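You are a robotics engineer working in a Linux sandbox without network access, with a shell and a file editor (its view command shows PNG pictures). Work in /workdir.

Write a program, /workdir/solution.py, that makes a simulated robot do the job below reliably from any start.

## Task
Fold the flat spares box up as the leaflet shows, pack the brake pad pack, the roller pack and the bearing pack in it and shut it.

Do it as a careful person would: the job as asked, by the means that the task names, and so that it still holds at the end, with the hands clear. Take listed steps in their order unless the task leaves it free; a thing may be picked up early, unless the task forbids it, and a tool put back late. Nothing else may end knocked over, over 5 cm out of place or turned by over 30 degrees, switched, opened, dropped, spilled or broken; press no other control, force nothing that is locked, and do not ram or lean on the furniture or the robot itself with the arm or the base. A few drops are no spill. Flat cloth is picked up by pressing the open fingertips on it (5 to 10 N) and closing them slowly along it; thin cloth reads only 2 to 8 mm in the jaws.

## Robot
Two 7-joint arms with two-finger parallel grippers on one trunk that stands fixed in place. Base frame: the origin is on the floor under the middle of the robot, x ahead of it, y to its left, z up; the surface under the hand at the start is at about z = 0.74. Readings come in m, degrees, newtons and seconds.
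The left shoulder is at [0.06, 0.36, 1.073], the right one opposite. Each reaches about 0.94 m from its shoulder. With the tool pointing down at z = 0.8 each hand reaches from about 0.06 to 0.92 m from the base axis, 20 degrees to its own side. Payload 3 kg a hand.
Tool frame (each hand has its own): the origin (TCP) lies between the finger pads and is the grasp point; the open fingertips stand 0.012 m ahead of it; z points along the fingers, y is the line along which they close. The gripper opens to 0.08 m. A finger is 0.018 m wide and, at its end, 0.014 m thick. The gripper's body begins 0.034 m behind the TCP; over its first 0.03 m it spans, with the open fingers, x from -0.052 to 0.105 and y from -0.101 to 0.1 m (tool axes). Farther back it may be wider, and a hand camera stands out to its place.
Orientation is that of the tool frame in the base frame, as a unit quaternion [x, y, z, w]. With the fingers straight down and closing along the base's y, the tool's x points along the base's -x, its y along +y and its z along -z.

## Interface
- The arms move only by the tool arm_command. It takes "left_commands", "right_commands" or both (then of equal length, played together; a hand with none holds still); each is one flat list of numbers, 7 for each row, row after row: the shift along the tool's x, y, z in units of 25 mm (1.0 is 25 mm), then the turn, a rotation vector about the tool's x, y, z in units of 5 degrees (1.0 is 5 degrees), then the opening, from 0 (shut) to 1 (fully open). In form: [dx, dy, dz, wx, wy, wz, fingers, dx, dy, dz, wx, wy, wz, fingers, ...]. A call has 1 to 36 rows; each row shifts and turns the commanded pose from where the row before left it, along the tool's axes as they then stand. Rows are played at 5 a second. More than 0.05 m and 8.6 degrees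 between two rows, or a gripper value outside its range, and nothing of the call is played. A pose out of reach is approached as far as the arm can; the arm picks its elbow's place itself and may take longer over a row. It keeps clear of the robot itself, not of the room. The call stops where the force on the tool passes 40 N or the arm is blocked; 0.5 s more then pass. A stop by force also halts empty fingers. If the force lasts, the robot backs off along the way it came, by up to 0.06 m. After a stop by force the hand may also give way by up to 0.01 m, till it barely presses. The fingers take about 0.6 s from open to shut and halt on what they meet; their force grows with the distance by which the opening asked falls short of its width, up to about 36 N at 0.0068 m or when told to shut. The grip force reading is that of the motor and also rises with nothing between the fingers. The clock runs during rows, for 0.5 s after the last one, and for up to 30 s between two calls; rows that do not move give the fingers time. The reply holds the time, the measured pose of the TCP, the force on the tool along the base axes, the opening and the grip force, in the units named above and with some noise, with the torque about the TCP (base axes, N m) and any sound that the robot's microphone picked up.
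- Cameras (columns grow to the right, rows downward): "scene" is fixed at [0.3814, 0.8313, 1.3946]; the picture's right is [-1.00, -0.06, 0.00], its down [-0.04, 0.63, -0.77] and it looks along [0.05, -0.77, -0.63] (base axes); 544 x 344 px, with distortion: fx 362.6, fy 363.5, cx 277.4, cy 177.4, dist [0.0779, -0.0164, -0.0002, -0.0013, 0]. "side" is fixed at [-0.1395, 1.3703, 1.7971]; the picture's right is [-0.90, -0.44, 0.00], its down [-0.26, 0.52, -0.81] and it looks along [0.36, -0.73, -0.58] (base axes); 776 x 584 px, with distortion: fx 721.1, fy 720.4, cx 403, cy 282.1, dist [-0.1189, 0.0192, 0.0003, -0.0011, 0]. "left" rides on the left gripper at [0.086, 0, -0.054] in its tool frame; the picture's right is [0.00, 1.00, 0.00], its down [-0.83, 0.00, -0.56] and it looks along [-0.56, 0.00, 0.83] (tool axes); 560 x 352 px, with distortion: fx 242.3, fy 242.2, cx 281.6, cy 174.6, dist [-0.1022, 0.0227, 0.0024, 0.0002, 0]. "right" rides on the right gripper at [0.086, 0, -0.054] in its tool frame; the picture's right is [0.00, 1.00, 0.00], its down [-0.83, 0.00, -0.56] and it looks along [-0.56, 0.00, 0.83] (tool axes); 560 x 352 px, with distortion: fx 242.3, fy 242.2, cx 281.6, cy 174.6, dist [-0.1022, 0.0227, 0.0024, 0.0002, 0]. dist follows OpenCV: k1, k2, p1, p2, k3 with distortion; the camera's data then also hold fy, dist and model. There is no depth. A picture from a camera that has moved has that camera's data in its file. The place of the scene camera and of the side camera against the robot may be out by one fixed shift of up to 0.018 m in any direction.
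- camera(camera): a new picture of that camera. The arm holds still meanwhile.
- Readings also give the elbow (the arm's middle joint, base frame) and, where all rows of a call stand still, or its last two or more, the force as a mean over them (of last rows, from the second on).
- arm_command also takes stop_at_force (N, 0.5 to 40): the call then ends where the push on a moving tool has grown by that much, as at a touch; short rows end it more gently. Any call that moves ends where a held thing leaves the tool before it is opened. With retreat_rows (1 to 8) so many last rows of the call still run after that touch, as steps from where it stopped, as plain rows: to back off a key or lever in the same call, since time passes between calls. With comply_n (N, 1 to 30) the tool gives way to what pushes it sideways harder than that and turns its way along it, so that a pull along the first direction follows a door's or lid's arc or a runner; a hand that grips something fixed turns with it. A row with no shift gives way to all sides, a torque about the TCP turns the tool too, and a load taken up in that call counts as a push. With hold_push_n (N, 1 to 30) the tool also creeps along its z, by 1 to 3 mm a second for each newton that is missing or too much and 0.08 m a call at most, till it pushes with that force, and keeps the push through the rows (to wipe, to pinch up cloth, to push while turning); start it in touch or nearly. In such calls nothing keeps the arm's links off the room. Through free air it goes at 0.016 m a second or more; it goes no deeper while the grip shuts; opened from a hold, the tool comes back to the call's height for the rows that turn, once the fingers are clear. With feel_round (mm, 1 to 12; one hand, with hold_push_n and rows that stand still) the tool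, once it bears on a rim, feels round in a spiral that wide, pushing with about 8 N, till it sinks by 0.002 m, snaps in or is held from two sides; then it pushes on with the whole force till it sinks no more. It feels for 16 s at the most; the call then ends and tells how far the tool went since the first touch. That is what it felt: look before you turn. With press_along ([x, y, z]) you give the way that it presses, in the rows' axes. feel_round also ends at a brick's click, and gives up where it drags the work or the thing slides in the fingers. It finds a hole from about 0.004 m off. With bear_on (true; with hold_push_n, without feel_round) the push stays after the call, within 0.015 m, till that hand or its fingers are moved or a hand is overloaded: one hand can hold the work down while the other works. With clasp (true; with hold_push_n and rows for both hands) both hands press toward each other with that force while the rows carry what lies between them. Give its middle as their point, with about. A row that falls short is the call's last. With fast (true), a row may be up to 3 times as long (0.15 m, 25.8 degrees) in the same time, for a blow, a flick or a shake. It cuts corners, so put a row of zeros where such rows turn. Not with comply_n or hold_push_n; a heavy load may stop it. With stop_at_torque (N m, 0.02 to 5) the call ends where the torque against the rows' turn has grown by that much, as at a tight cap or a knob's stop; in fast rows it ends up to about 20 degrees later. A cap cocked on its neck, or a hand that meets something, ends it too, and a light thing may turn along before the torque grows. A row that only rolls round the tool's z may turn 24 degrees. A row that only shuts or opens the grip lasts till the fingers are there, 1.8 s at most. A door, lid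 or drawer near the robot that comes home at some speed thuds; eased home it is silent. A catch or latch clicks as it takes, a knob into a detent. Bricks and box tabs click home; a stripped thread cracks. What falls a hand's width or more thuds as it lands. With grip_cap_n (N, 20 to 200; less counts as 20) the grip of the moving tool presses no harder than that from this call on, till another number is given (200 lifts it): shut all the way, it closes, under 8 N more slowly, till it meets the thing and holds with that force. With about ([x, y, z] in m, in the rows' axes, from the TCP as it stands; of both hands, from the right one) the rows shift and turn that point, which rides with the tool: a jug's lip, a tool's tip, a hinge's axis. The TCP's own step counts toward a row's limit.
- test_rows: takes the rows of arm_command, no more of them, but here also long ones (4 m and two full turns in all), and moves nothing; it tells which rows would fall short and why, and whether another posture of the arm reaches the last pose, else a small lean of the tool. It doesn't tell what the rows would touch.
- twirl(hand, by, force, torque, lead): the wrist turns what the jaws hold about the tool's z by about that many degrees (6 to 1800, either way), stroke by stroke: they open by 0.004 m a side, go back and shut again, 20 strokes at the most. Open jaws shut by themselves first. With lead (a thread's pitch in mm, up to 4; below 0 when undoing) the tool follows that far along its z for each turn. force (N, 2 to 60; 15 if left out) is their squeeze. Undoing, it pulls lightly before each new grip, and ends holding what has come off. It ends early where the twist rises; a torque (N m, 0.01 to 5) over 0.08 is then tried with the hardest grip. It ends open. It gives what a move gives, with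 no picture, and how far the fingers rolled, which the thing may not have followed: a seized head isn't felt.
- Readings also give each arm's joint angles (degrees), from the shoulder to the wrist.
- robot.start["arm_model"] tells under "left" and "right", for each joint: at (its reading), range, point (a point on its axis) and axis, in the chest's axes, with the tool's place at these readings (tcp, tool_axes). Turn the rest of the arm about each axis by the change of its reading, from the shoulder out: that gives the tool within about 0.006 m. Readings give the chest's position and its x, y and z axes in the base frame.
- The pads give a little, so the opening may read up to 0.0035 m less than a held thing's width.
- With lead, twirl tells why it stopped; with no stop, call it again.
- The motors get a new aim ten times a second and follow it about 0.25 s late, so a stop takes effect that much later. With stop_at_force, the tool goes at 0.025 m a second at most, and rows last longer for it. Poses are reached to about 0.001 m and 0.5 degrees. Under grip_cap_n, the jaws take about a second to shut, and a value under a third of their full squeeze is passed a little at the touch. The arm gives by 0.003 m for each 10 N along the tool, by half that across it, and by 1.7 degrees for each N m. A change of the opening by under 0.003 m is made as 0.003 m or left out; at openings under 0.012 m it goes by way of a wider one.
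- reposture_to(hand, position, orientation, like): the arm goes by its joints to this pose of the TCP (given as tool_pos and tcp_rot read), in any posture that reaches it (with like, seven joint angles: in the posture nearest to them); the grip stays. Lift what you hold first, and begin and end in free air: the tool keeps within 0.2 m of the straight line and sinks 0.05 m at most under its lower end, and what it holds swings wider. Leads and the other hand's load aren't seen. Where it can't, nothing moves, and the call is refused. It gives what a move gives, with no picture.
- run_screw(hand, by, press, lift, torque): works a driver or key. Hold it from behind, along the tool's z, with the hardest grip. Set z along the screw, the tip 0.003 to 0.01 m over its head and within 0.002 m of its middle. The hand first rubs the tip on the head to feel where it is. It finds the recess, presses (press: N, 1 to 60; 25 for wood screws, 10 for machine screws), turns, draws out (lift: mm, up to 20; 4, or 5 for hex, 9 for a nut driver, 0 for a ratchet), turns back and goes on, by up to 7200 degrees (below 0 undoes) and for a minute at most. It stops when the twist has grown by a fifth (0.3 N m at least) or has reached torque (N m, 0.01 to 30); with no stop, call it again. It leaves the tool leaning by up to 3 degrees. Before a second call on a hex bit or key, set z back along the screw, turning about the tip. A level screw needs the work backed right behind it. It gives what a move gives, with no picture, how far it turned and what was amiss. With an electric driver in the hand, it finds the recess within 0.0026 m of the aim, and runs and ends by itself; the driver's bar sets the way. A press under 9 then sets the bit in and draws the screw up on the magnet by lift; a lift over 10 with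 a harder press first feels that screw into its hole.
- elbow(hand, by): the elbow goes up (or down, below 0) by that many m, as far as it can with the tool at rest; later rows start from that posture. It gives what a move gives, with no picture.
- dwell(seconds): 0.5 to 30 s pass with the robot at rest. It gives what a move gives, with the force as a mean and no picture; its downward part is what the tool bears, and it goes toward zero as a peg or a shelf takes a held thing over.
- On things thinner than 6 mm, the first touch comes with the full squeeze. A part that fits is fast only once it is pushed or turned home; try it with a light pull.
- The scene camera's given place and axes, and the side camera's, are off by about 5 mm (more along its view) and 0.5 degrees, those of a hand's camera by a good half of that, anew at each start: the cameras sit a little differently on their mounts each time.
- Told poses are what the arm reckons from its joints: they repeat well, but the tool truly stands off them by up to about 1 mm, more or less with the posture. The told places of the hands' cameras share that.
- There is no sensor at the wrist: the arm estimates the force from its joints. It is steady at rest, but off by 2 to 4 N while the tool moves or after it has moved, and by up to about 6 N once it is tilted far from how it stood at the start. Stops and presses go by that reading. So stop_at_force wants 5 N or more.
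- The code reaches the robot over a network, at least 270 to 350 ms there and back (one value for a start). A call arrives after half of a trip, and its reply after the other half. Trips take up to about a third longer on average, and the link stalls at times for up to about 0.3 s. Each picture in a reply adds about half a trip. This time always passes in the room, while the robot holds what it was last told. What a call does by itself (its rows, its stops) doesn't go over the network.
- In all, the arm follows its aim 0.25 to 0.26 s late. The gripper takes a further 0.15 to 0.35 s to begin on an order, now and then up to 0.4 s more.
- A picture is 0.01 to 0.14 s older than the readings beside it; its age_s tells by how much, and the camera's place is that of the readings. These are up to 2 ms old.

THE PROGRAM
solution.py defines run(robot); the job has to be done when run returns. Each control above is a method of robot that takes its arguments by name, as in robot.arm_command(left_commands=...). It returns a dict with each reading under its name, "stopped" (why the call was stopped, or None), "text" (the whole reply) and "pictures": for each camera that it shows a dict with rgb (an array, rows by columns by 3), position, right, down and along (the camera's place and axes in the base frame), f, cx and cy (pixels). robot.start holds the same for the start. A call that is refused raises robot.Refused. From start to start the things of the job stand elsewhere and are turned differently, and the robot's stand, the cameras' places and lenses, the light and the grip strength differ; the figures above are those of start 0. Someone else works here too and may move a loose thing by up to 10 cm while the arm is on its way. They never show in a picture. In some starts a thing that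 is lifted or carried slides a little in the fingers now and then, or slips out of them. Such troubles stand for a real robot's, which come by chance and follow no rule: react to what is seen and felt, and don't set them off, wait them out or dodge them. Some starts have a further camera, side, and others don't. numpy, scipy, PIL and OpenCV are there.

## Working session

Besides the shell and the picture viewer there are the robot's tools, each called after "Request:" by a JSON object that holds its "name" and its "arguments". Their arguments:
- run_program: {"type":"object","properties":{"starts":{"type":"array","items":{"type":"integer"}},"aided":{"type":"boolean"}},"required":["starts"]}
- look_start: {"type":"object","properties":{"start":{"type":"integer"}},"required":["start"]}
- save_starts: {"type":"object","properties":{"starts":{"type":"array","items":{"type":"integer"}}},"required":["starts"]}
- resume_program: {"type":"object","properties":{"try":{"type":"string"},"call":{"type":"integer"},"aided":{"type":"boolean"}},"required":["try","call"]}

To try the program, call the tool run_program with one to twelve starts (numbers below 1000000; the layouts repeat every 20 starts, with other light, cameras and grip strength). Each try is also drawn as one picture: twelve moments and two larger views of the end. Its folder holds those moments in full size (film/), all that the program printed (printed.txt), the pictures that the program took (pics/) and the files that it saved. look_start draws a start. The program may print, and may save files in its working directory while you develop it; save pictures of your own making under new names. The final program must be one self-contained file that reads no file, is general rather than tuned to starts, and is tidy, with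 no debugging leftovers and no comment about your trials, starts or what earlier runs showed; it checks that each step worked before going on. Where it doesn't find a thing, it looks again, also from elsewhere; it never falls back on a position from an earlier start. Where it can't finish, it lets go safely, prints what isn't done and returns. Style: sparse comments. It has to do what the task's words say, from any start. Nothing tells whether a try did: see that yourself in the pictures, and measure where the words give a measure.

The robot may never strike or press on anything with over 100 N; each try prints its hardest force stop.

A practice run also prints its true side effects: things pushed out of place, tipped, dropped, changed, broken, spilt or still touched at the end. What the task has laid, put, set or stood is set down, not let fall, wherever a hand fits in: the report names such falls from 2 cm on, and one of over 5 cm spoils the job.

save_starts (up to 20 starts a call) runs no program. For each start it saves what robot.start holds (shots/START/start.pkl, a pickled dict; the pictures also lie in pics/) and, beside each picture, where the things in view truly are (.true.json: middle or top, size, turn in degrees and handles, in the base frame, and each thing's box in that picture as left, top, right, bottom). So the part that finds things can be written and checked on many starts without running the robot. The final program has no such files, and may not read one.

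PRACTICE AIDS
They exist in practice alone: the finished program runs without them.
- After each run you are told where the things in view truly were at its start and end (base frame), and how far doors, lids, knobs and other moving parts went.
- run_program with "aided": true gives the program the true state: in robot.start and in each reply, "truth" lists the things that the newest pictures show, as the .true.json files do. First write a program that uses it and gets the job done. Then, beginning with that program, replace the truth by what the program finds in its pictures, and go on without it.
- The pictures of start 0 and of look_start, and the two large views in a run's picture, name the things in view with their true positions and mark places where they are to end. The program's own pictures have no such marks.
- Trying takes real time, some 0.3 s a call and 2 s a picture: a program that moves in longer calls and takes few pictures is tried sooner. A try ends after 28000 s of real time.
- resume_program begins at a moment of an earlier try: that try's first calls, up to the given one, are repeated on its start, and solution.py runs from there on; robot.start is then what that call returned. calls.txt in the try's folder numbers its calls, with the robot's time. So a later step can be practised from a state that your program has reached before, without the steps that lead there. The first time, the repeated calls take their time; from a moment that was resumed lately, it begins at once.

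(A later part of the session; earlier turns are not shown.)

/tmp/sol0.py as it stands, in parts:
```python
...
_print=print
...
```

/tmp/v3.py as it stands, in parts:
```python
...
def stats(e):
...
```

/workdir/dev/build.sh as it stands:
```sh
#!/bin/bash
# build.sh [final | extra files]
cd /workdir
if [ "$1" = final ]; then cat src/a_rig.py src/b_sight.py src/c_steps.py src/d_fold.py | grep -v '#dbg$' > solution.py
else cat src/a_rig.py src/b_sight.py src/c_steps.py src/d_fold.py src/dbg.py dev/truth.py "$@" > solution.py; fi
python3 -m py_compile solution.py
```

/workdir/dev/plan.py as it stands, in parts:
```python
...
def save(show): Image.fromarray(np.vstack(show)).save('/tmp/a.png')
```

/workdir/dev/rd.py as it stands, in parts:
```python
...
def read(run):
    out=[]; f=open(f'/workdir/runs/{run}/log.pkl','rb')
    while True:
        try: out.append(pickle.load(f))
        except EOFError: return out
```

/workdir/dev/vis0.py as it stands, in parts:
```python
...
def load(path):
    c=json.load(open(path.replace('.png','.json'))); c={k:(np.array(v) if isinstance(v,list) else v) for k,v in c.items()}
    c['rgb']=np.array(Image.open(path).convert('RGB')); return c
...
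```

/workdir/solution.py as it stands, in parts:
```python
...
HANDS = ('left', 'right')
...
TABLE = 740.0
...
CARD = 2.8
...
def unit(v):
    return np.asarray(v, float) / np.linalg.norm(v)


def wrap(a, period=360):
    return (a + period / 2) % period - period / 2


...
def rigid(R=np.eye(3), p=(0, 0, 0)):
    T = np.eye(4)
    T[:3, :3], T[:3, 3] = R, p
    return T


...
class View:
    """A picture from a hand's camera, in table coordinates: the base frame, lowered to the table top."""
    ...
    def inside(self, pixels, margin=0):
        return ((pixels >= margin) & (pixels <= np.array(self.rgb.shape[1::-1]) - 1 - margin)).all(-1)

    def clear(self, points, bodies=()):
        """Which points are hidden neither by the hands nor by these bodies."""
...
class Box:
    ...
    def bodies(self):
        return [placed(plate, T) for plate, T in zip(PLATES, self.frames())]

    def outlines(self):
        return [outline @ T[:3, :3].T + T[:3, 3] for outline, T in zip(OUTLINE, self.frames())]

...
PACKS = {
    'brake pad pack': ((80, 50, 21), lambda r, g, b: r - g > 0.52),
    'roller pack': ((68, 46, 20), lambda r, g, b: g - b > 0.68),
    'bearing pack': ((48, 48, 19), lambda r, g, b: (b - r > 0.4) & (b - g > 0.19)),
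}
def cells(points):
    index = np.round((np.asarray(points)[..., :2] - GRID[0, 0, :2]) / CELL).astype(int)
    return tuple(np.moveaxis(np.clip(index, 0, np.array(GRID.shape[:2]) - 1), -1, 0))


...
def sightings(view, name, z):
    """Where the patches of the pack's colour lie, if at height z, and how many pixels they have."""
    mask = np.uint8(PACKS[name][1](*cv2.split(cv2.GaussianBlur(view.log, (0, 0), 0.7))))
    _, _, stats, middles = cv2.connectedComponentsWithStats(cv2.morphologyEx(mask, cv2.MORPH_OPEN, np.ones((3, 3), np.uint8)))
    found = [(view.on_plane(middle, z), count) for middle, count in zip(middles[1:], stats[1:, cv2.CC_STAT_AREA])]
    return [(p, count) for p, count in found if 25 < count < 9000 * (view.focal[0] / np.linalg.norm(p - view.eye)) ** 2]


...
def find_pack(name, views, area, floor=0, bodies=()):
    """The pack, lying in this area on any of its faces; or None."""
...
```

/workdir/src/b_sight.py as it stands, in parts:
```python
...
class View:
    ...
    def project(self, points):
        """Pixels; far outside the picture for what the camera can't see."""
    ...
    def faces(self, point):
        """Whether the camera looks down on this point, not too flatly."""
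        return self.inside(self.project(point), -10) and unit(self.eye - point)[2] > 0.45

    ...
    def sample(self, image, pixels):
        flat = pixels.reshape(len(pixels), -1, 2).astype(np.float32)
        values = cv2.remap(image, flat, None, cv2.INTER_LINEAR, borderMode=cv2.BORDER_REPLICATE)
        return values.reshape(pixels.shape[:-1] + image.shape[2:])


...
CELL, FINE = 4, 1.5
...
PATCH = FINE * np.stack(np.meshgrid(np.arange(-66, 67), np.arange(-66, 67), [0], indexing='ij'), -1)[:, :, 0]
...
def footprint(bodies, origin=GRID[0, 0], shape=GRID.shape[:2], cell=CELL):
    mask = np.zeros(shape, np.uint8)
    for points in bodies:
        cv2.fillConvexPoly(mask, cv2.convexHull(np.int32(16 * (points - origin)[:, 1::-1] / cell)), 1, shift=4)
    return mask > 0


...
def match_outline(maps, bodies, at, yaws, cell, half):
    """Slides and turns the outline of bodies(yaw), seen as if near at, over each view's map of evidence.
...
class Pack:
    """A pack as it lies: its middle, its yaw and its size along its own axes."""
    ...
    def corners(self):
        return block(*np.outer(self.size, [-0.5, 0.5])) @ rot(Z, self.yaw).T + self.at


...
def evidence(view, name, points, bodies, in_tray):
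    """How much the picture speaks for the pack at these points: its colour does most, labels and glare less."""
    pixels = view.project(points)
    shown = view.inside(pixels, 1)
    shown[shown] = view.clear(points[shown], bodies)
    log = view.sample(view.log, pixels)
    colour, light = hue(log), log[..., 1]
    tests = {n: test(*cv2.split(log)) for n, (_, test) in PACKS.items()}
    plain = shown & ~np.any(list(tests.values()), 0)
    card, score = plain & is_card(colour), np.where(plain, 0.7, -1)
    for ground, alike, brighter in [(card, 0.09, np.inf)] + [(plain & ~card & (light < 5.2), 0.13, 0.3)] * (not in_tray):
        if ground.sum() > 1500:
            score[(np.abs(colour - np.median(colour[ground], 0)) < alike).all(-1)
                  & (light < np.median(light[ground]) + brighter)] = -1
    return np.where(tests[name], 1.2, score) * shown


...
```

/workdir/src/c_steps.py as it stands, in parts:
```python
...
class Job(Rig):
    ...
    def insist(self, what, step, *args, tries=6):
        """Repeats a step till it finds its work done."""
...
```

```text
truly, parts that move: flat spares box right back ear turns from 90 (shut) to 0 (open) degrees: 0 at the start, -61.4 to 155.6 on the way, 89.6 at the end; flat spares box right side turns from 90 (shut) to 0 (open) degrees: 0 at the start, 0 to 155.9 on the way, 89.5 at the end; flat spares box right lid wing turns from 90 (shut) to 0 (open) degrees: 0 at the start, -0.1 to 152.6 on the way, 89.9 at the end; flat spares box right front ear turns from 90 (shut) to 0 (open) degrees: -0 at the start, -62.3 to 137.1 on the way, 89.6 at the end; flat spares box back wall turns from 90 (shut) to 0 (open) degrees: -0 at the start, -1.3 to 90.5 on the way, 87.7 at the end; flat spares box lid turns from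 90 (shut) to 0 (open) degrees: 0 at the start, -1.2 to 93.3 on the way, 93.2 at the end; flat spares box inner wall turns from 90 (shut) to 0 (open) degrees: -0 at the start, -0.9 to 121.2 on the way, 90.4 at the end; flat spares box front wall turns from 90 (shut) to 0 (open) degrees: -0 at the start, -0.6 to 91.2 on the way, 89.5 at the end
Not done yet: slide the blank within reach of both hands.
Not done yet: fold up the far side wall.
Not done yet: fold up the near side wall.
Not done yet: fold up the front wall.
Not done yet: fold up the front wall.
The box is folded, packed and shut.

start 108: the program ran to its end; ended at 1109 s after 508 calls; force stops 0; side effects: none; picture: runs/089_start108/film.png
truly, at the start (base frame, m): flat spares box middle [0.433, 0.325, 0.741], turned -14.0 degrees; brake pad pack middle [0.382, -0.042, 0.75], turned -139.0 degrees; flat spares box inside top [0.434, 0.327, 0.743], turned -14.0 degrees; roller pack middle [0.515, -0.186, 0.75], turned -29.0 degrees; bearing pack middle [0.544, 0.027, 0.749], turned 91.0 degrees; leaflet middle [0.713, 0.267, 0.873], turned -88.0 degrees; flat spares box right back ear middle [0.575, 0.406, 0.741], turned to 0.0 degrees (shut 90.0, open 0.0); flat spares box back wall middle [0.46, 0.435, 0.741], turned to -0.0 degrees (shut 90.0, open 0.0); flat spares box right side middle [0.548, 0.297, 0.741], turned to 0.0 degrees (shut 90.0, open 0.0); flat spares box right lid wing middle [0.592, 0.517, 0.741], turned to 0.0 degrees (shut 90.0, open 0.0); flat spares box lid middle [0.486, 0.54, 0.741], turned to 0.0 degrees (shut 90.0, open 0.0); flat spares box left back ear middle [0.346, 0.463, 0.741], turned to 0.0 degrees (shut 90.0, open 0.0); flat spares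 box right front ear middle [0.521, 0.187, 0.741], turned to -0.0 degrees (shut 90.0, open 0.0); flat spares box left side middle [0.318, 0.353, 0.741], turned to 0.0 degrees (shut 90.0, open 0.0); flat spares box front wall middle [0.406, 0.215, 0.741], turned to -0.0 degrees (shut 90.0, open 0.0); flat spares box left lid wing middle [0.383, 0.569, 0.741], turned to 0.0 degrees (shut 90.0, open 0.0)
truly, at the end (base frame, m): flat spares box middle [0.479, 0.011, 0.741], turned 9.0 degrees; brake pad pack middle [0.511, -0.012, 0.753], turned -81.0 degrees; flat spares box inside top [0.479, 0.013, 0.743], turned 9.0 degrees; roller pack middle [0.441, -0.012, 0.753], turned -172.0 degrees; bearing pack middle [0.473, 0.058, 0.752], turned 100.0 degrees; flat spares box wall top middle [0.492, -0.072, 0.794], turned to 91.1 degrees (shut 90.0, open 0.0); flat spares box front wall middle [0.492, -0.075, 0.768], turned to 89.5 degrees (shut 90.0, open 0.0); flat spares box inner wall middle [0.491, -0.068, 0.768], turned to 89.3 degrees (shut 90.0, open 0.0); flat spares box lid flap middle [0.491, -0.064, 0.769], turned to 85.1 degrees (shut 90.0, open 0.0); flat spares box left front ear middle [0.43, -0.081, 0.768], turned to 89.6 degrees (shut 90.0, open 0.0); flat spares box right front ear middle [0.553, -0.062, 0.768], turned to 89.6 degrees (shut 90.0, open 0.0); flat spares box lid middle [0.478, 0.018, 0.793], turned to 93.5 degrees (shut 90.0, open 0.0); flat spares box left lid wing middle [0.393, 0.002, 0.772], turned to 89.9 degrees (shut 90.0, open 0.0); flat spares box right lid wing middle [0.565, 0.028, 0.772], turned to 89.5 degrees (shut 90.0, open 0.0); flat spares box left side middle [0.389, -0.003, 0.768], turned to 89.7 degrees (shut 90.0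, open 0.0); flat spares box right side middle [0.57, 0.024, 0.768], turned to 89.6 degrees (shut 90.0, open 0.0)
truly, parts that move: flat spares box right back ear turns from 90 (shut) to 0 (open) degrees: 0 at the start, -62.5 to 157.3 on the way, 89.5 at the end; flat spares box back wall turns from 90 (shut) to 0 (open) degrees: -0 at the start, -0.3 to 90.5 on the way, 87.7 at the end; flat spares box right side turns from 90 (shut) to 0 (open) degrees: 0 at the start, 0 to 156.5 on the way, 89.6 at the end; flat spares box right lid wing turns from 90 (shut) to 0 (open) degrees: 0 at the start, 0 to 151.8 on the way, 89.5 at the end; flat spares box lid turns from 90 (shut) to 0 (open) degrees: 0 at the start, -1.2 to 93.5 on the way, 93.5 at the end; flat spares box left back ear turns from 90 (shut) to 0 (open) degrees: 0 at the start, -69.6 to 157.4 on the way, 89.5 at the end; flat spares box right front ear turns from 90 (shut) to 0 (open) degrees: -0 at the start, -64.2 to 138 on the way, 89.6 at the end; flat spares box left side turns from 90 (shut) to 0 (open) degrees: 0 at the start, 0 to 158.2 on the way, 89.7 at the end
Not done yet: move the bearing pack out of the way (the bearing pack is not in the fingers).
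Not done yet: slide the blank within reach of both hands.
Not done yet: lock the inner wall.
The box is folded, packed and shut.

start 109: the program ran to its end; ended at 953 s after 424 calls; force stops 0; side effects: none; picture: runs/089_start109/film.png
truly, at the start (base frame, m): flat spares box middle [0.503, 0.165, 0.741], turned -19.0 degrees; brake pad pack middle [0.49, -0.122, 0.75], turned -41.0 degrees; flat spares box inside top [0.504, 0.167, 0.743], turned -19.0 degrees; roller pack middle [0.671, -0.195, 0.75], turned -165.0 degrees; bearing pack middle [0.681, -0.019, 0.749], turned -18.0 degrees; flat spares box right back ear middle [0.652, 0.233, 0.741], turned to 0.0 degrees (shut 90.0, open 0.0); flat spares box back wall middle [0.54, 0.272, 0.741], turned to -0.0 degrees (shut 90.0, open 0.0); flat spares box right lid wing middle [0.679, 0.342, 0.741], turned to 0.0 degrees (shut 90.0, open 0.0); flat spares box right side middle [0.615, 0.126, 0.741], turned to 0.0 degrees (shut 90.0, open 0.0); flat spares box lid middle [0.576, 0.374, 0.741], turned to 0.0 degrees (shut 90.0, open 0.0); leaflet middle [0.87, 0.255, 0.873], turned -80.0 degrees; flat spares box left back ear middle [0.429, 0.31, 0.741], turned to 0.0 degrees (shut 90.0, open 0.0); flat spares box lid flap middle [0.609, 0.472, 0.741], turned to 0.0 degrees (shut 90.0, open 0.0); flat spares box left lid wing middle [0.475, 0.412, 0.741], turned to 0.0 degrees (shut 90.0, open 0.0); flat spares box right front ear middle [0.578, 0.02, 0.741], turned to -0.0 degrees (shut 90.0, open 0.0); flat spares box left side middle [0.392, 0.204, 0.741], turned to 0.0 degrees (shut 90.0, open 0.0)
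truly, at the end (base frame, m): flat spares box middle [0.483, 0.009, 0.741], turned 8.0 degrees; brake pad pack middle [0.514, -0.013, 0.753], turned -82.0 degrees; flat spares box inside top [0.483, 0.01, 0.743], turned 8.0 degrees; bearing pack middle [0.477, 0.055, 0.752], turned 8.0 degrees; flat spares box wall top middle [0.494, -0.074, 0.794], turned to 90.8 degrees (shut 90.0, open 0.0); flat spares box front wall middle [0.495, -0.077, 0.768], turned to 89.5 degrees (shut 90.0, open 0.0); flat spares box inner wall middle [0.494, -0.071, 0.768], turned to 89.6 degrees (shut 90.0, open 0.0); flat spares box lid flap middle [0.493, -0.066, 0.77], turned to 85.3 degrees (shut 90.0, open 0.0); flat spares box left front ear middle [0.433, -0.083, 0.768], turned to 89.6 degrees (shut 90.0, open 0.0); flat spares box right front ear middle [0.556, -0.065, 0.768], turned to 89.6 degrees (shut 90.0, open 0.0); flat spares box lid middle [0.482, 0.016, 0.793], turned to 93.1 degrees (shut 90.0, open 0.0); flat spares box left lid wing middle [0.396, 0.001, 0.773], turned to 89.9 degrees (shut 90.0, open 0.0); flat spares box left side middle [0.392, -0.004, 0.768], turned to 89.4 degrees (shut 90.0, open 0.0); flat spares box right side middle [0.574, 0.021, 0.768], turned to 89.4 degrees (shut 90.0, open 0.0); flat spares box back wall middle [0.471, 0.096, 0.768], turned to 87.6 degrees (shut 90.0, open 0.0); flat spares box left back ear middle [0.41, 0.083, 0.768], turned to 89.5 degrees (shut 90.0, open 0.0)
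truly, parts that move: flat spares box right back ear turns from 90 (shut) to 0 (open) degrees: 0 at the start, -61.9 to 159.3 on the way, 89.5 at the end; flat spares box back wall turns from 90 (shut) to 0 (open) degrees: -0 at the start, -0.4 to 90.5 on the way, 87.6 at the end; flat spares box right lid wing turns from 90 (shut) to 0 (open) degrees: 0 at the start, 0 to 149.9 on the way, 88.6 at the end; flat spares box right side turns from 90 (shut) to 0 (open) degrees: 0 at the start, 0 to 156.2 on the way, 89.4 at the end; flat spares box lid turns from 90 (shut) to 0 (open) degrees: 0 at the start, -1.3 to 93.2 on the way, 93.1 at the end; flat spares box left back ear turns from 90 (shut) to 0 (open) degrees: 0 at the start, -69.7 to 157.2 on the way, 89.5 at the end; flat spares box lid flap turns from 90 (shut) to 0 (open) degrees: 0 at the start, -0.1 to 110.7 on the way, 85.3 at the end; flat spares box left lid wing turns from 90 (shut) to 0 (open) degrees: 0 at the start, 0 to 152.3 on the way, 89.9 at the end
Not done yet: slide the blank within reach of both hands.
The box is folded, packed and shut.
```

```bash
cd /workdir; ls runs/089_start101/pics | head -30 | tr '\n' ' '; cat dev/mont.py | head -20; for s in 105 109; do ls runs/089_start$s/pics | tail -14 | tr '\n' ' '; echo; done
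```

```text
000_left.json 000_left.png 000_right.json 000_right.png 000_scene.json 000_scene.png 000_side.json 000_side.png 009_left.json 009_left.png 010_right.json 010_right.png 014_left.json 014_left.png 015_right.json 015_right.png 020_right.json 020_right.png 023_right.json 023_right.png 027_right.json 027_right.png 032_right.json 032_right.png 037_right.json 037_right.png 041_right.json 041_right.png 046_right.json 046_right.png import sys,glob,numpy as np
from PIL import Image
fs=sys.argv[2:]; n=int(sys.argv[1]); ims=[Image.open(f).convert('RGB').resize((560,352)) for f in fs]
while len(ims)%n: ims.append(Image.new('RGB',(560,352)))
Image.fromarray(np.vstack([np.hstack([np.array(i) for i in ims[k:k+n]]) for k in range(0,len(ims),n)])).save('/tmp/a.png')
462_left.json 462_left.png 463_right.json 463_right.png 480_right.json 480_right.png 490_left.json 490_left.png 491_right.json 491_right.png 501_left.json 501_left.png 502_right.json 502_right.png 
441_left.json 441_left.png 442_right.json 442_right.png 457_right.json 457_right.png 468_left.json 468_left.png 469_right.json 469_right.png 477_left.json 477_left.png 478_right.json 478_right.png 
```

```bash
cd /workdir; P=runs/089_start101/pics; python3 dev/mont.py 3 $P/010_right.png $P/020_right.png $P/023_right.png $P/027_right.png runs/089_start105/pics/463_right.png runs/089_start109/pics/442_right.png
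```

```text
(no output)
```

View /tmp/a.png

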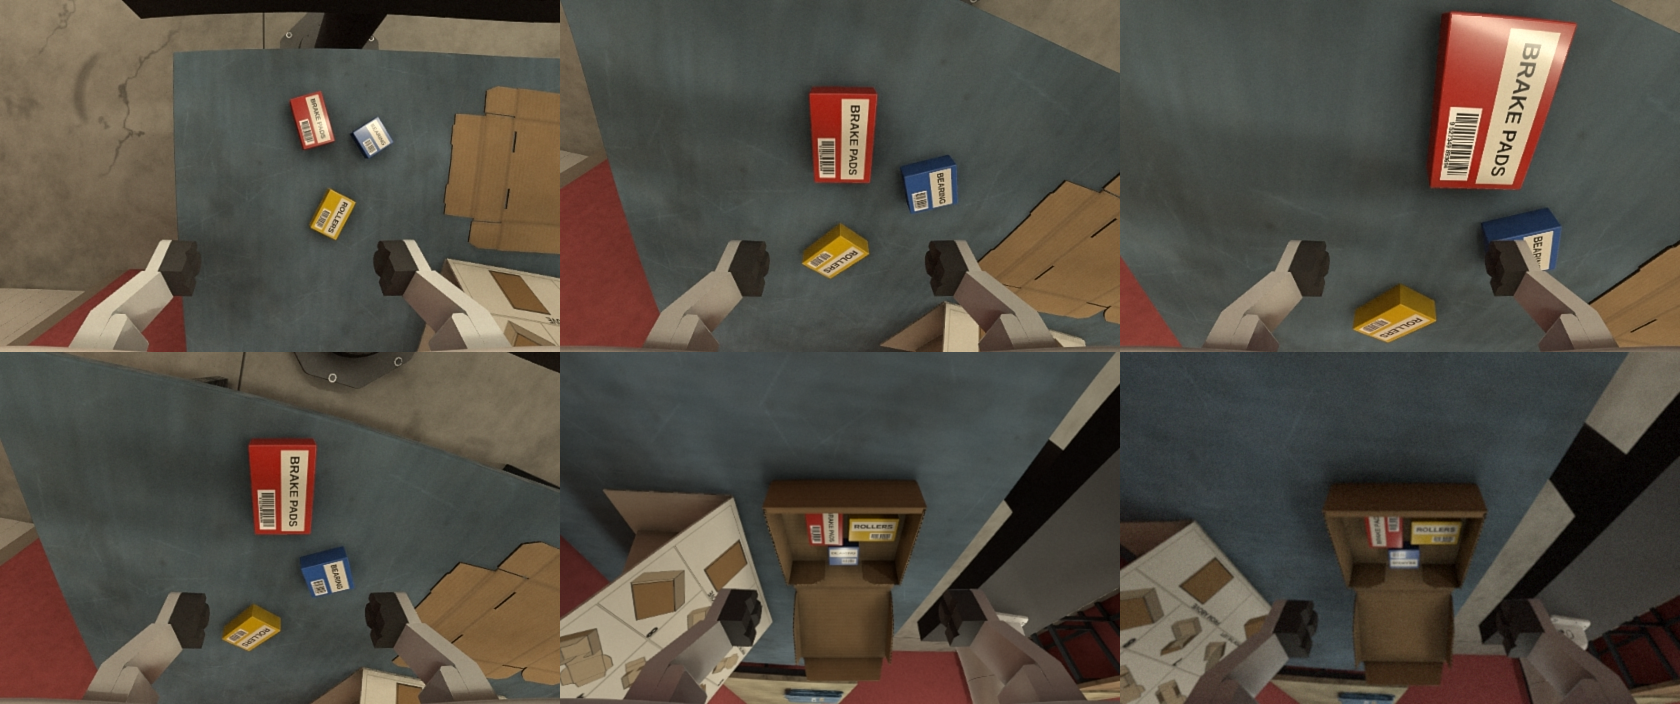

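```bash
cd /workdir; cat > /tmp/body.py <<'E'

def work(job):
    job.insist('find the box and the packs', survey)
    job.insist('move', clear_away, 'brake pad pack', tries=1)
E
dev/build.sh /tmp/body.py; cat dev/rd.py
```

```text
import pickle,sys,numpy as np
def read(run):
    out=[]; f=open(f'/workdir/runs/{run}/log.pkl','rb')
    while True:
        try: out.append(pickle.load(f))
        except EOFError: return out
```

Request:
{"name": "run_program", "arguments": {"starts": [101], "aided": true}}

```text
start 101: the program ran to its end; ended at 54 s after 29 calls; force stops 0; side effects: none; picture: runs/090_start101/film.png
truly, at the start (base frame, m): flat spares box middle [0.468, 0.262, 0.741], turned -5.0 degrees; brake pad pack middle [0.381, -0.174, 0.75], turned 15.0 degrees; flat spares box inside top [0.468, 0.263, 0.743], turned -5.0 degrees; roller pack middle [0.529, -0.141, 0.75], turned -27.0 degrees; bearing pack middle [0.407, -0.078, 0.749], turned 32.0 degrees; flat spares box left side middle [0.35, 0.272, 0.741], turned to 0.0 degrees (shut 90.0, open 0.0); flat spares box front wall middle [0.458, 0.149, 0.741], turned to -0.0 degrees (shut 90.0, open 0.0); flat spares box back wall middle [0.478, 0.374, 0.741], turned to -0.0 degrees (shut 90.0, open 0.0); flat spares box right side middle [0.586, 0.251, 0.741], turned to 0.0 degrees (shut 90.0, open 0.0); flat spares box wall top middle [0.455, 0.119, 0.741], turned to -0.0 degrees (shut 90.0, open 0.0); flat spares box left front ear middle [0.34, 0.16, 0.741], turned to -0.0 degrees (shut 90.0, open 0.0); flat spares box left back ear middle [0.361, 0.384, 0.741], turned to 0.0 degrees (shut 90.0, open 0.0); flat spares box right front ear middle [0.575, 0.139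, 0.741], turned to -0.0 degrees (shut 90.0, open 0.0); flat spares box inner wall middle [0.452, 0.09, 0.741], turned to -0.0 degrees (shut 90.0, open 0.0); flat spares box right back ear middle [0.596, 0.363, 0.741], turned to 0.0 degrees (shut 90.0, open 0.0); leaflet middle [0.751, 0.251, 0.873], turned -102.0 degrees
truly, at the end (base frame, m): flat spares box middle [0.468, 0.262, 0.741], turned -5.0 degrees; brake pad pack middle [0.459, -0.273, 0.75], turned 20.0 degrees; flat spares box inside top [0.468, 0.263, 0.743], turned -5.0 degrees; roller pack middle [0.529, -0.141, 0.75], turned -27.0 degrees; bearing pack middle [0.407, -0.078, 0.749], turned 32.0 degrees; flat spares box left side middle [0.35, 0.272, 0.741], turned to 0.0 degrees (shut 90.0, open 0.0); flat spares box back wall middle [0.478, 0.374, 0.741], turned to -0.0 degrees (shut 90.0, open 0.0); flat spares box left back ear middle [0.361, 0.384, 0.741], turned to 0.0 degrees (shut 90.0, open 0.0); flat spares box front wall middle [0.458, 0.149, 0.741], turned to -0.0 degrees (shut 90.0, open 0.0); flat spares box left front ear middle [0.34, 0.16, 0.741], turned to -0.0 degrees (shut 90.0, open 0.0); flat spares box right side middle [0.586, 0.251, 0.741], turned to 0.0 degrees (shut 90.0, open 0.0); flat spares box wall top middle [0.455, 0.119, 0.741], turned to -0.0 degrees (shut 90.0, open 0.0); flat spares box right back ear middle [0.596, 0.363, 0.741], turned to 0.0 degrees (shut 90.0, open 0.0); flat spares box lid middle [0.488, 0.482, 0.741], turned to 0.0 degrees (shut 90.0, open 0.0); flat spares box left lid wing middle [0.381, 0.495, 0.741], turned to 0.0 degrees (shut 90.0, open 0.0); flat spares box inner wall middle [0.452, 0.09, 0.741], turned to -0.0 degrees (shut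 90.0, open 0.0)
truly, parts that move: flat spares box left side turns from 90 (shut) to 0 (open) degrees: 0 at the start, 0 to 0 on the way, 0 at the end; flat spares box front wall turns from 90 (shut) to 0 (open) degrees: -0 at the start, -0 to -0 on the way, -0 at the end; flat spares box back wall turns from 90 (shut) to 0 (open) degrees: -0 at the start, -0 to -0 on the way, -0 at the end; flat spares box right side turns from 90 (shut) to 0 (open) degrees: 0 at the start, 0 to 0 on the way, 0 at the end; flat spares box wall top turns from 90 (shut) to 0 (open) degrees: -0 at the start, -0 to -0 on the way, -0 at the end; flat spares box left front ear turns from 90 (shut) to 0 (open) degrees: -0 at the start, -0 to -0 on the way, -0 at the end; flat spares box left back ear turns from 90 (shut) to 0 (open) degrees: 0 at the start, 0 to 0 on the way, 0 at the end; flat spares box right front ear turns from 90 (shut) to 0 (open) degrees: -0 at the start, -0 to -0 on the way, -0 at the end
The box is folded, packed and shut.
```

```bash
cd /workdir; cat runs/090_start101/trace.txt | cut -c1-160; ls runs/090_start101/job*; cat runs/089_start101/pics/027_right.json | tr -d ' \n' | cut -c1-600; cat > /tmp/t.py <<'E'
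import os,sys,json,glob; os.makedirs('/tmp/smoke',exist_ok=True); os.chdir('/tmp/smoke')
exec(open('/workdir/solution.py').read())
from PIL import Image
J=pickle.load(open(sorted(glob.glob('/workdir/runs/090_start101/job_1*.pkl'))[-1],'rb'))
T=J['table']; _print('near',T.near,T.top[cells(np.array([322,-149]))])
def V(f,hand='right'):
    d=json.load(open(f+'.json')); d['rgb']=np.array(Image.open(f+'.png').convert('RGB'))
    A=np.array([d[k] for k in('right','down','along')]); C=np.array([[0,1,0],[-.83,0,-.56],[-.56,0,.83]]); R=A.T@C
    u,_,v=np.linalg.svd(R); R=u@v
    p=1000*np.array(d['position'])-R@[86,0,-54]-TABLE*Z
    return View(d,hand,{hand:(rigid(R,p),72)},J['mounts'][hand])
for n in (20,23,27,32,37,41,46):
    v=V('/workdir/runs/089_start101/pics/%03d_right'%n); s=sightings(v,'brake pad pack',10)
    p=find_pack('brake pad pack',[v],np.ones_like(T.top),0,J['box'].bodies())
    _print(n,[(q,c,T.top[cells(q)]) for q,c in s],p and (p.at,p.score))
im=np.uint8(T.top*120+100*(T.from_leaflet<0)); Image.fromarray(im).resize((im.shape[1]*2,im.shape[0]*2)).save('/tmp/a.png')
E
python3 /tmp/t.py
```

```text
== find the box and the packs c0 t0 -4 1
find_box 0.92243207 -6.0 [464 260   0]
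LOOK c12 t20 [467.7 265.8  -5.2] 270/275 err [-0.4  4.1 -0. ] 
== move c12 t20 62 47
  pack brake pad pack [ 380.7 -171.7   10.5] 16 [80. 50. 21.] 0.90 -164.0 0
  pack brake pad pack [ 381.3 -170.8   10.5] 15 [80. 50. 21.] 0.92 -164.0 0
  load 49.6 [ 0.7 -1.4 -1.4]
  load 49.6 [ 0.2 -2.1 -2.1]
  load 49.6 [ 0.3  0.  -2.4]
  put [ 460.2 -272.1   11.4] [-1.5 -1.4  1.4]
>> The box is folded, packed and shut.
runs/090_start101/job_0.pkl
runs/090_start101/job_12.pkl
{"position":[0.2384,-0.1688,0.9348],"right":[-0.2474,0.9689,0.0017],"down":[0.7983,0.2029,0.567],"along":[0.549,0.1415,-0.8238],"f":242.3,"cx":281.6,"cy":174.6,"fy":242.2,"dist":[-0.1022,0.0227,0.0024,0.0002,0],"model":"radial","age_s":0.026}
near 260 True
20 [(array([ 371.7, -177.5,   10. ]), np.int32(3297), np.True_)] (array([ 380.5, -171.5,   10.5]), np.float32(0.8911973))
23 [(array([ 321.9, -154.1,   10. ]), np.int32(7751), np.True_), (array([ 286.9, -172.5,   10. ]), np.int32(30), np.True_), (array([ 284.8, -164.1,   10. ]), np.int32(61), np.True_), (array([ 279. , -139.8,   10. ]), np.int32(247), np.True_), (array([ 624.1, -400.6,   10. ]), np.int32(2635), np.False_)] (array([ 321.8, -146.8,   10.5]), np.float32(0.8908412))
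27 [(array([ 312.3, -152.8,   10. ]), np.int32(3255), np.True_)] None
32 [(array([ 298.8, -128.2,   10. ]), np.int32(105), np.True_), (array([ 315.8, -164.5,   10. ]), np.int32(568), np.True_), (array([ 741. , -410.2,   10. ]), np.int32(472), np.False_)] None
37 [(array([ 324. , -150.2,   10. ]), np.int32(1626), np.True_), (array([-378.7,  609.2,   10. ]), np.int32(96), np.False_), (array([-408.,  719.,   10.]), np.int32(264), np.False_), (array([ 48.3, 803.8,  10. ]), np.int32(55), np.False_)] None
41 [(array([ 315.3, -169.6,   10. ]), np.int32(419), np.True_)] None
46 [] None
```

```bash
cd /workdir; cat >> /tmp/t.py <<'E'
out=[]
for n in (20,23,27,37):
    v=V('/workdir/runs/089_start101/pics/%03d_right'%n); at=np.r_[sightings(v,'brake pad pack',10)[0][0][:2],10.5]
    e=evidence(v,'brake pad pack',at+PATCH,J['box'].bodies(),False)
    rgb=v.sample(v.rgb,v.project(at+PATCH)); out.append(np.vstack([rgb,np.repeat((e[...,None]+1)*110,3,2)]))
    _print(n,v.faces(at),match_outline([(v,e)],lambda w:[Pack('',at,w,(80,50,21)).corners()],at,np.arange(0,180,6),FINE,44))
im=np.uint8(np.hstack(out)); Image.fromarray(im).resize((im.shape[1]*2,im.shape[0]*2)).save('/tmp/a.png')
E
python3 /tmp/t.py | tail -4
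```

```text
20 True (np.float32(0.8606296), np.int64(18), (np.int64(28), np.int64(26)))
23 True (np.float32(0.86265296), np.int64(12), (np.int64(22), np.int64(27)))
27 True (np.float32(0.41143826), np.int64(12), (np.int64(29), np.int64(26)))
37 True (np.float32(0.34451237), np.int64(12), (np.int64(20), np.int64(23)))
```

View /tmp/a.png

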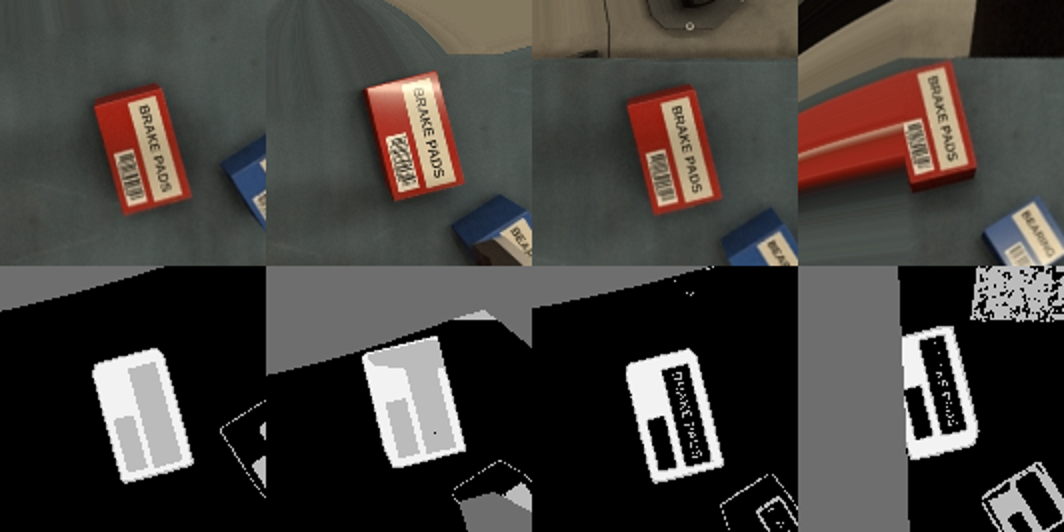

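```bash
cd /workdir; ls dev; ls shots | wc -l; nproc; grep -l find_pack dev/*.py /tmp/*.py; python3 - <<'P'
p='src/b_sight.py'; s=open(p).read()
old="    return np.where(tests[name], 1.2, score) * shown\n"
new='''    _, labels, stats, _ = cv2.connectedComponentsWithStats(np.uint8(tests[name] & shown))
    if len(stats) > 1:
        score[footprint([points[labels == 1 + stats[1:, cv2.CC_STAT_AREA].argmax()]], points[0, 0], score.shape, FINE)] = 0.7
    return np.where(tests[name], 1.2, score) * shown
'''
s=s.replace(old,new).replace('"""How much the picture speaks for the pack at these points: its colour does most, labels and glare less."""','"""How much the picture speaks for the pack at these points: its colour does most; labels, glare and all that the\n    colour encloses less."""')
open(p,'w').write(s)
P
cp solution.py /tmp/old_sol.py; dev/build.sh; python3 /tmp/t.py | cut -c1-30,100-400 | tail -4
```

```text
base0.py
base1.py
build.sh
clr.py
fold1.py
fold2.py
fold3.py
fold4.py
fold5.py
kin.py
log.py
mk.sh
model.py
mont.py
plan.py
rd.py
res.py
smoke.py
smokeall.sh
sum.sh
truth.py
vd.py
vis0.py
20
2
/tmp/b_test.py
/tmp/p.py
/tmp/s1.py
/tmp/s2.py
/tmp/sol0.py
/tmp/t.py
20 True (np.float32(0.8606296)
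23 True (np.float32(0.8632003)
27 True (np.float32(0.87915397
37 True (np.float32(0.8766347)
```

```bash
cd /workdir; cat > dev/packtest.py <<'E'
"""find_pack on every logged right-hand picture that shows a pack: packtest.py SOLUTION RUN..."""
import os,sys; sys.path.insert(0,'/workdir/dev'); os.makedirs('/tmp/smoke',exist_ok=True); os.chdir('/tmp/smoke')
from rd import read
exec(open(sys.argv[1]).read())
import glob
for run_ in sys.argv[2:]:
    L=read(run_); js=sorted(glob.glob(f'/workdir/runs/{run_}/job_*.pkl'),key=lambda f:int(f.split('_')[-1][:-4]))
    J={int(f.split('_')[-1][:-4]):pickle.load(open(f,'rb')) for f in js}; names=[l.split(' c')[0] for l in open(f'/workdir/runs/{run_}/trace.txt') if l.startswith('==')]
    cs=[int(re.search(r' c(\d+) t',l)[1]) for l in open(f'/workdir/runs/{run_}/trace.txt') if l.startswith('==')]
    n=bad=0; errs=[]; sc=[]; last=L[0][2]
    for k,(f,kw,o) in enumerate(L):
        if 'right_tool_pos' in o: last=o
        if f!='camera' or kw['camera']!='right': continue
        i=max(j for j,c in enumerate(cs) if c<k)
        if 'pack' not in names[i] or i==0: continue
        j=J[cs[i]]; tools={h:(rigid(Rotation.from_quat(last[h+'_tcp_rot']).as_matrix(),1000*np.array(last[h+'_tool_pos'])-TABLE*Z),1000*last[h+'_finger_gap']) for h in HANDS}
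        v=View(o['pictures']['right'],'right',tools,j['mounts']['right']); tray=footprint(j['box'].outlines()[:1])
        for t in o.get('truth',[]):
            if t['name'] not in PACKS: continue
            c=1000*np.array(t['centre'])-TABLE*Z
            if not (v.inside(v.project(c),25) and unit(v.eye-c)[2]>0.5 and v.clear(c[None],j['box'].bodies())[0]): continue
            p=find_pack(t['name'],[v],j['table'].top&~tray,0,j['box'].bodies()) or find_pack(t['name'],[v],tray,CARD,j['box'].bodies())
            n+=1; e=np.linalg.norm(p.at-c) if p else 99; y=abs(wrap(p.yaw-t['yaw'],90)) if p else 0
            if e>7 or y>7: bad+=1; _print('   ',k,t['name'],'target' if t['name'] in names[i] else '',c,'%.0f %.0f'%(e,y),p and (p.size,round(float(p.score),2)))
            else: errs.append(e); sc.append(p.score)
    _print(run_,n,'bad',bad,'err %.1f score %.2f min %.2f'%(np.mean(errs),np.mean(sc),min(sc)))
E
cp solution.py /tmp/new_sol.py; R="087_start21 087_start22 087_start23 087_start25 087_start26 087_start27 087_start29 087_start30"; (python3 dev/packtest.py /tmp/old_sol.py $R > /tmp/o1 2>&1 &  python3 dev/packtest.py /tmp/new_sol.py $R > /tmp/o2 2>&1; wait); cat /tmp/o1; echo; cat /tmp/o2
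```

```text
087_start21 34 bad 0 err 2.0 score 0.86 min 0.68
087_start22 27 bad 0 err 1.5 score 0.85 min 0.69
087_start23 25 bad 0 err 1.4 score 0.84 min 0.73
087_start25 31 bad 0 err 1.0 score 0.85 min 0.69
087_start26 27 bad 0 err 1.3 score 0.83 min 0.62
087_start27 23 bad 0 err 2.1 score 0.85 min 0.70
087_start29 30 bad 0 err 1.7 score 0.86 min 0.70
087_start30 29 bad 0 err 1.6 score 0.88 min 0.75

087_start21 34 bad 0 err 1.9 score 0.86 min 0.76
087_start22 27 bad 0 err 1.6 score 0.86 min 0.70
087_start23 25 bad 0 err 1.4 score 0.85 min 0.74
087_start25 31 bad 0 err 1.1 score 0.86 min 0.76
087_start26 27 bad 0 err 1.3 score 0.84 min 0.62
087_start27 23 bad 0 err 2.0 score 0.86 min 0.72
087_start29 30 bad 0 err 1.7 score 0.87 min 0.70
087_start30 29 bad 0 err 1.7 score 0.88 min 0.76
```

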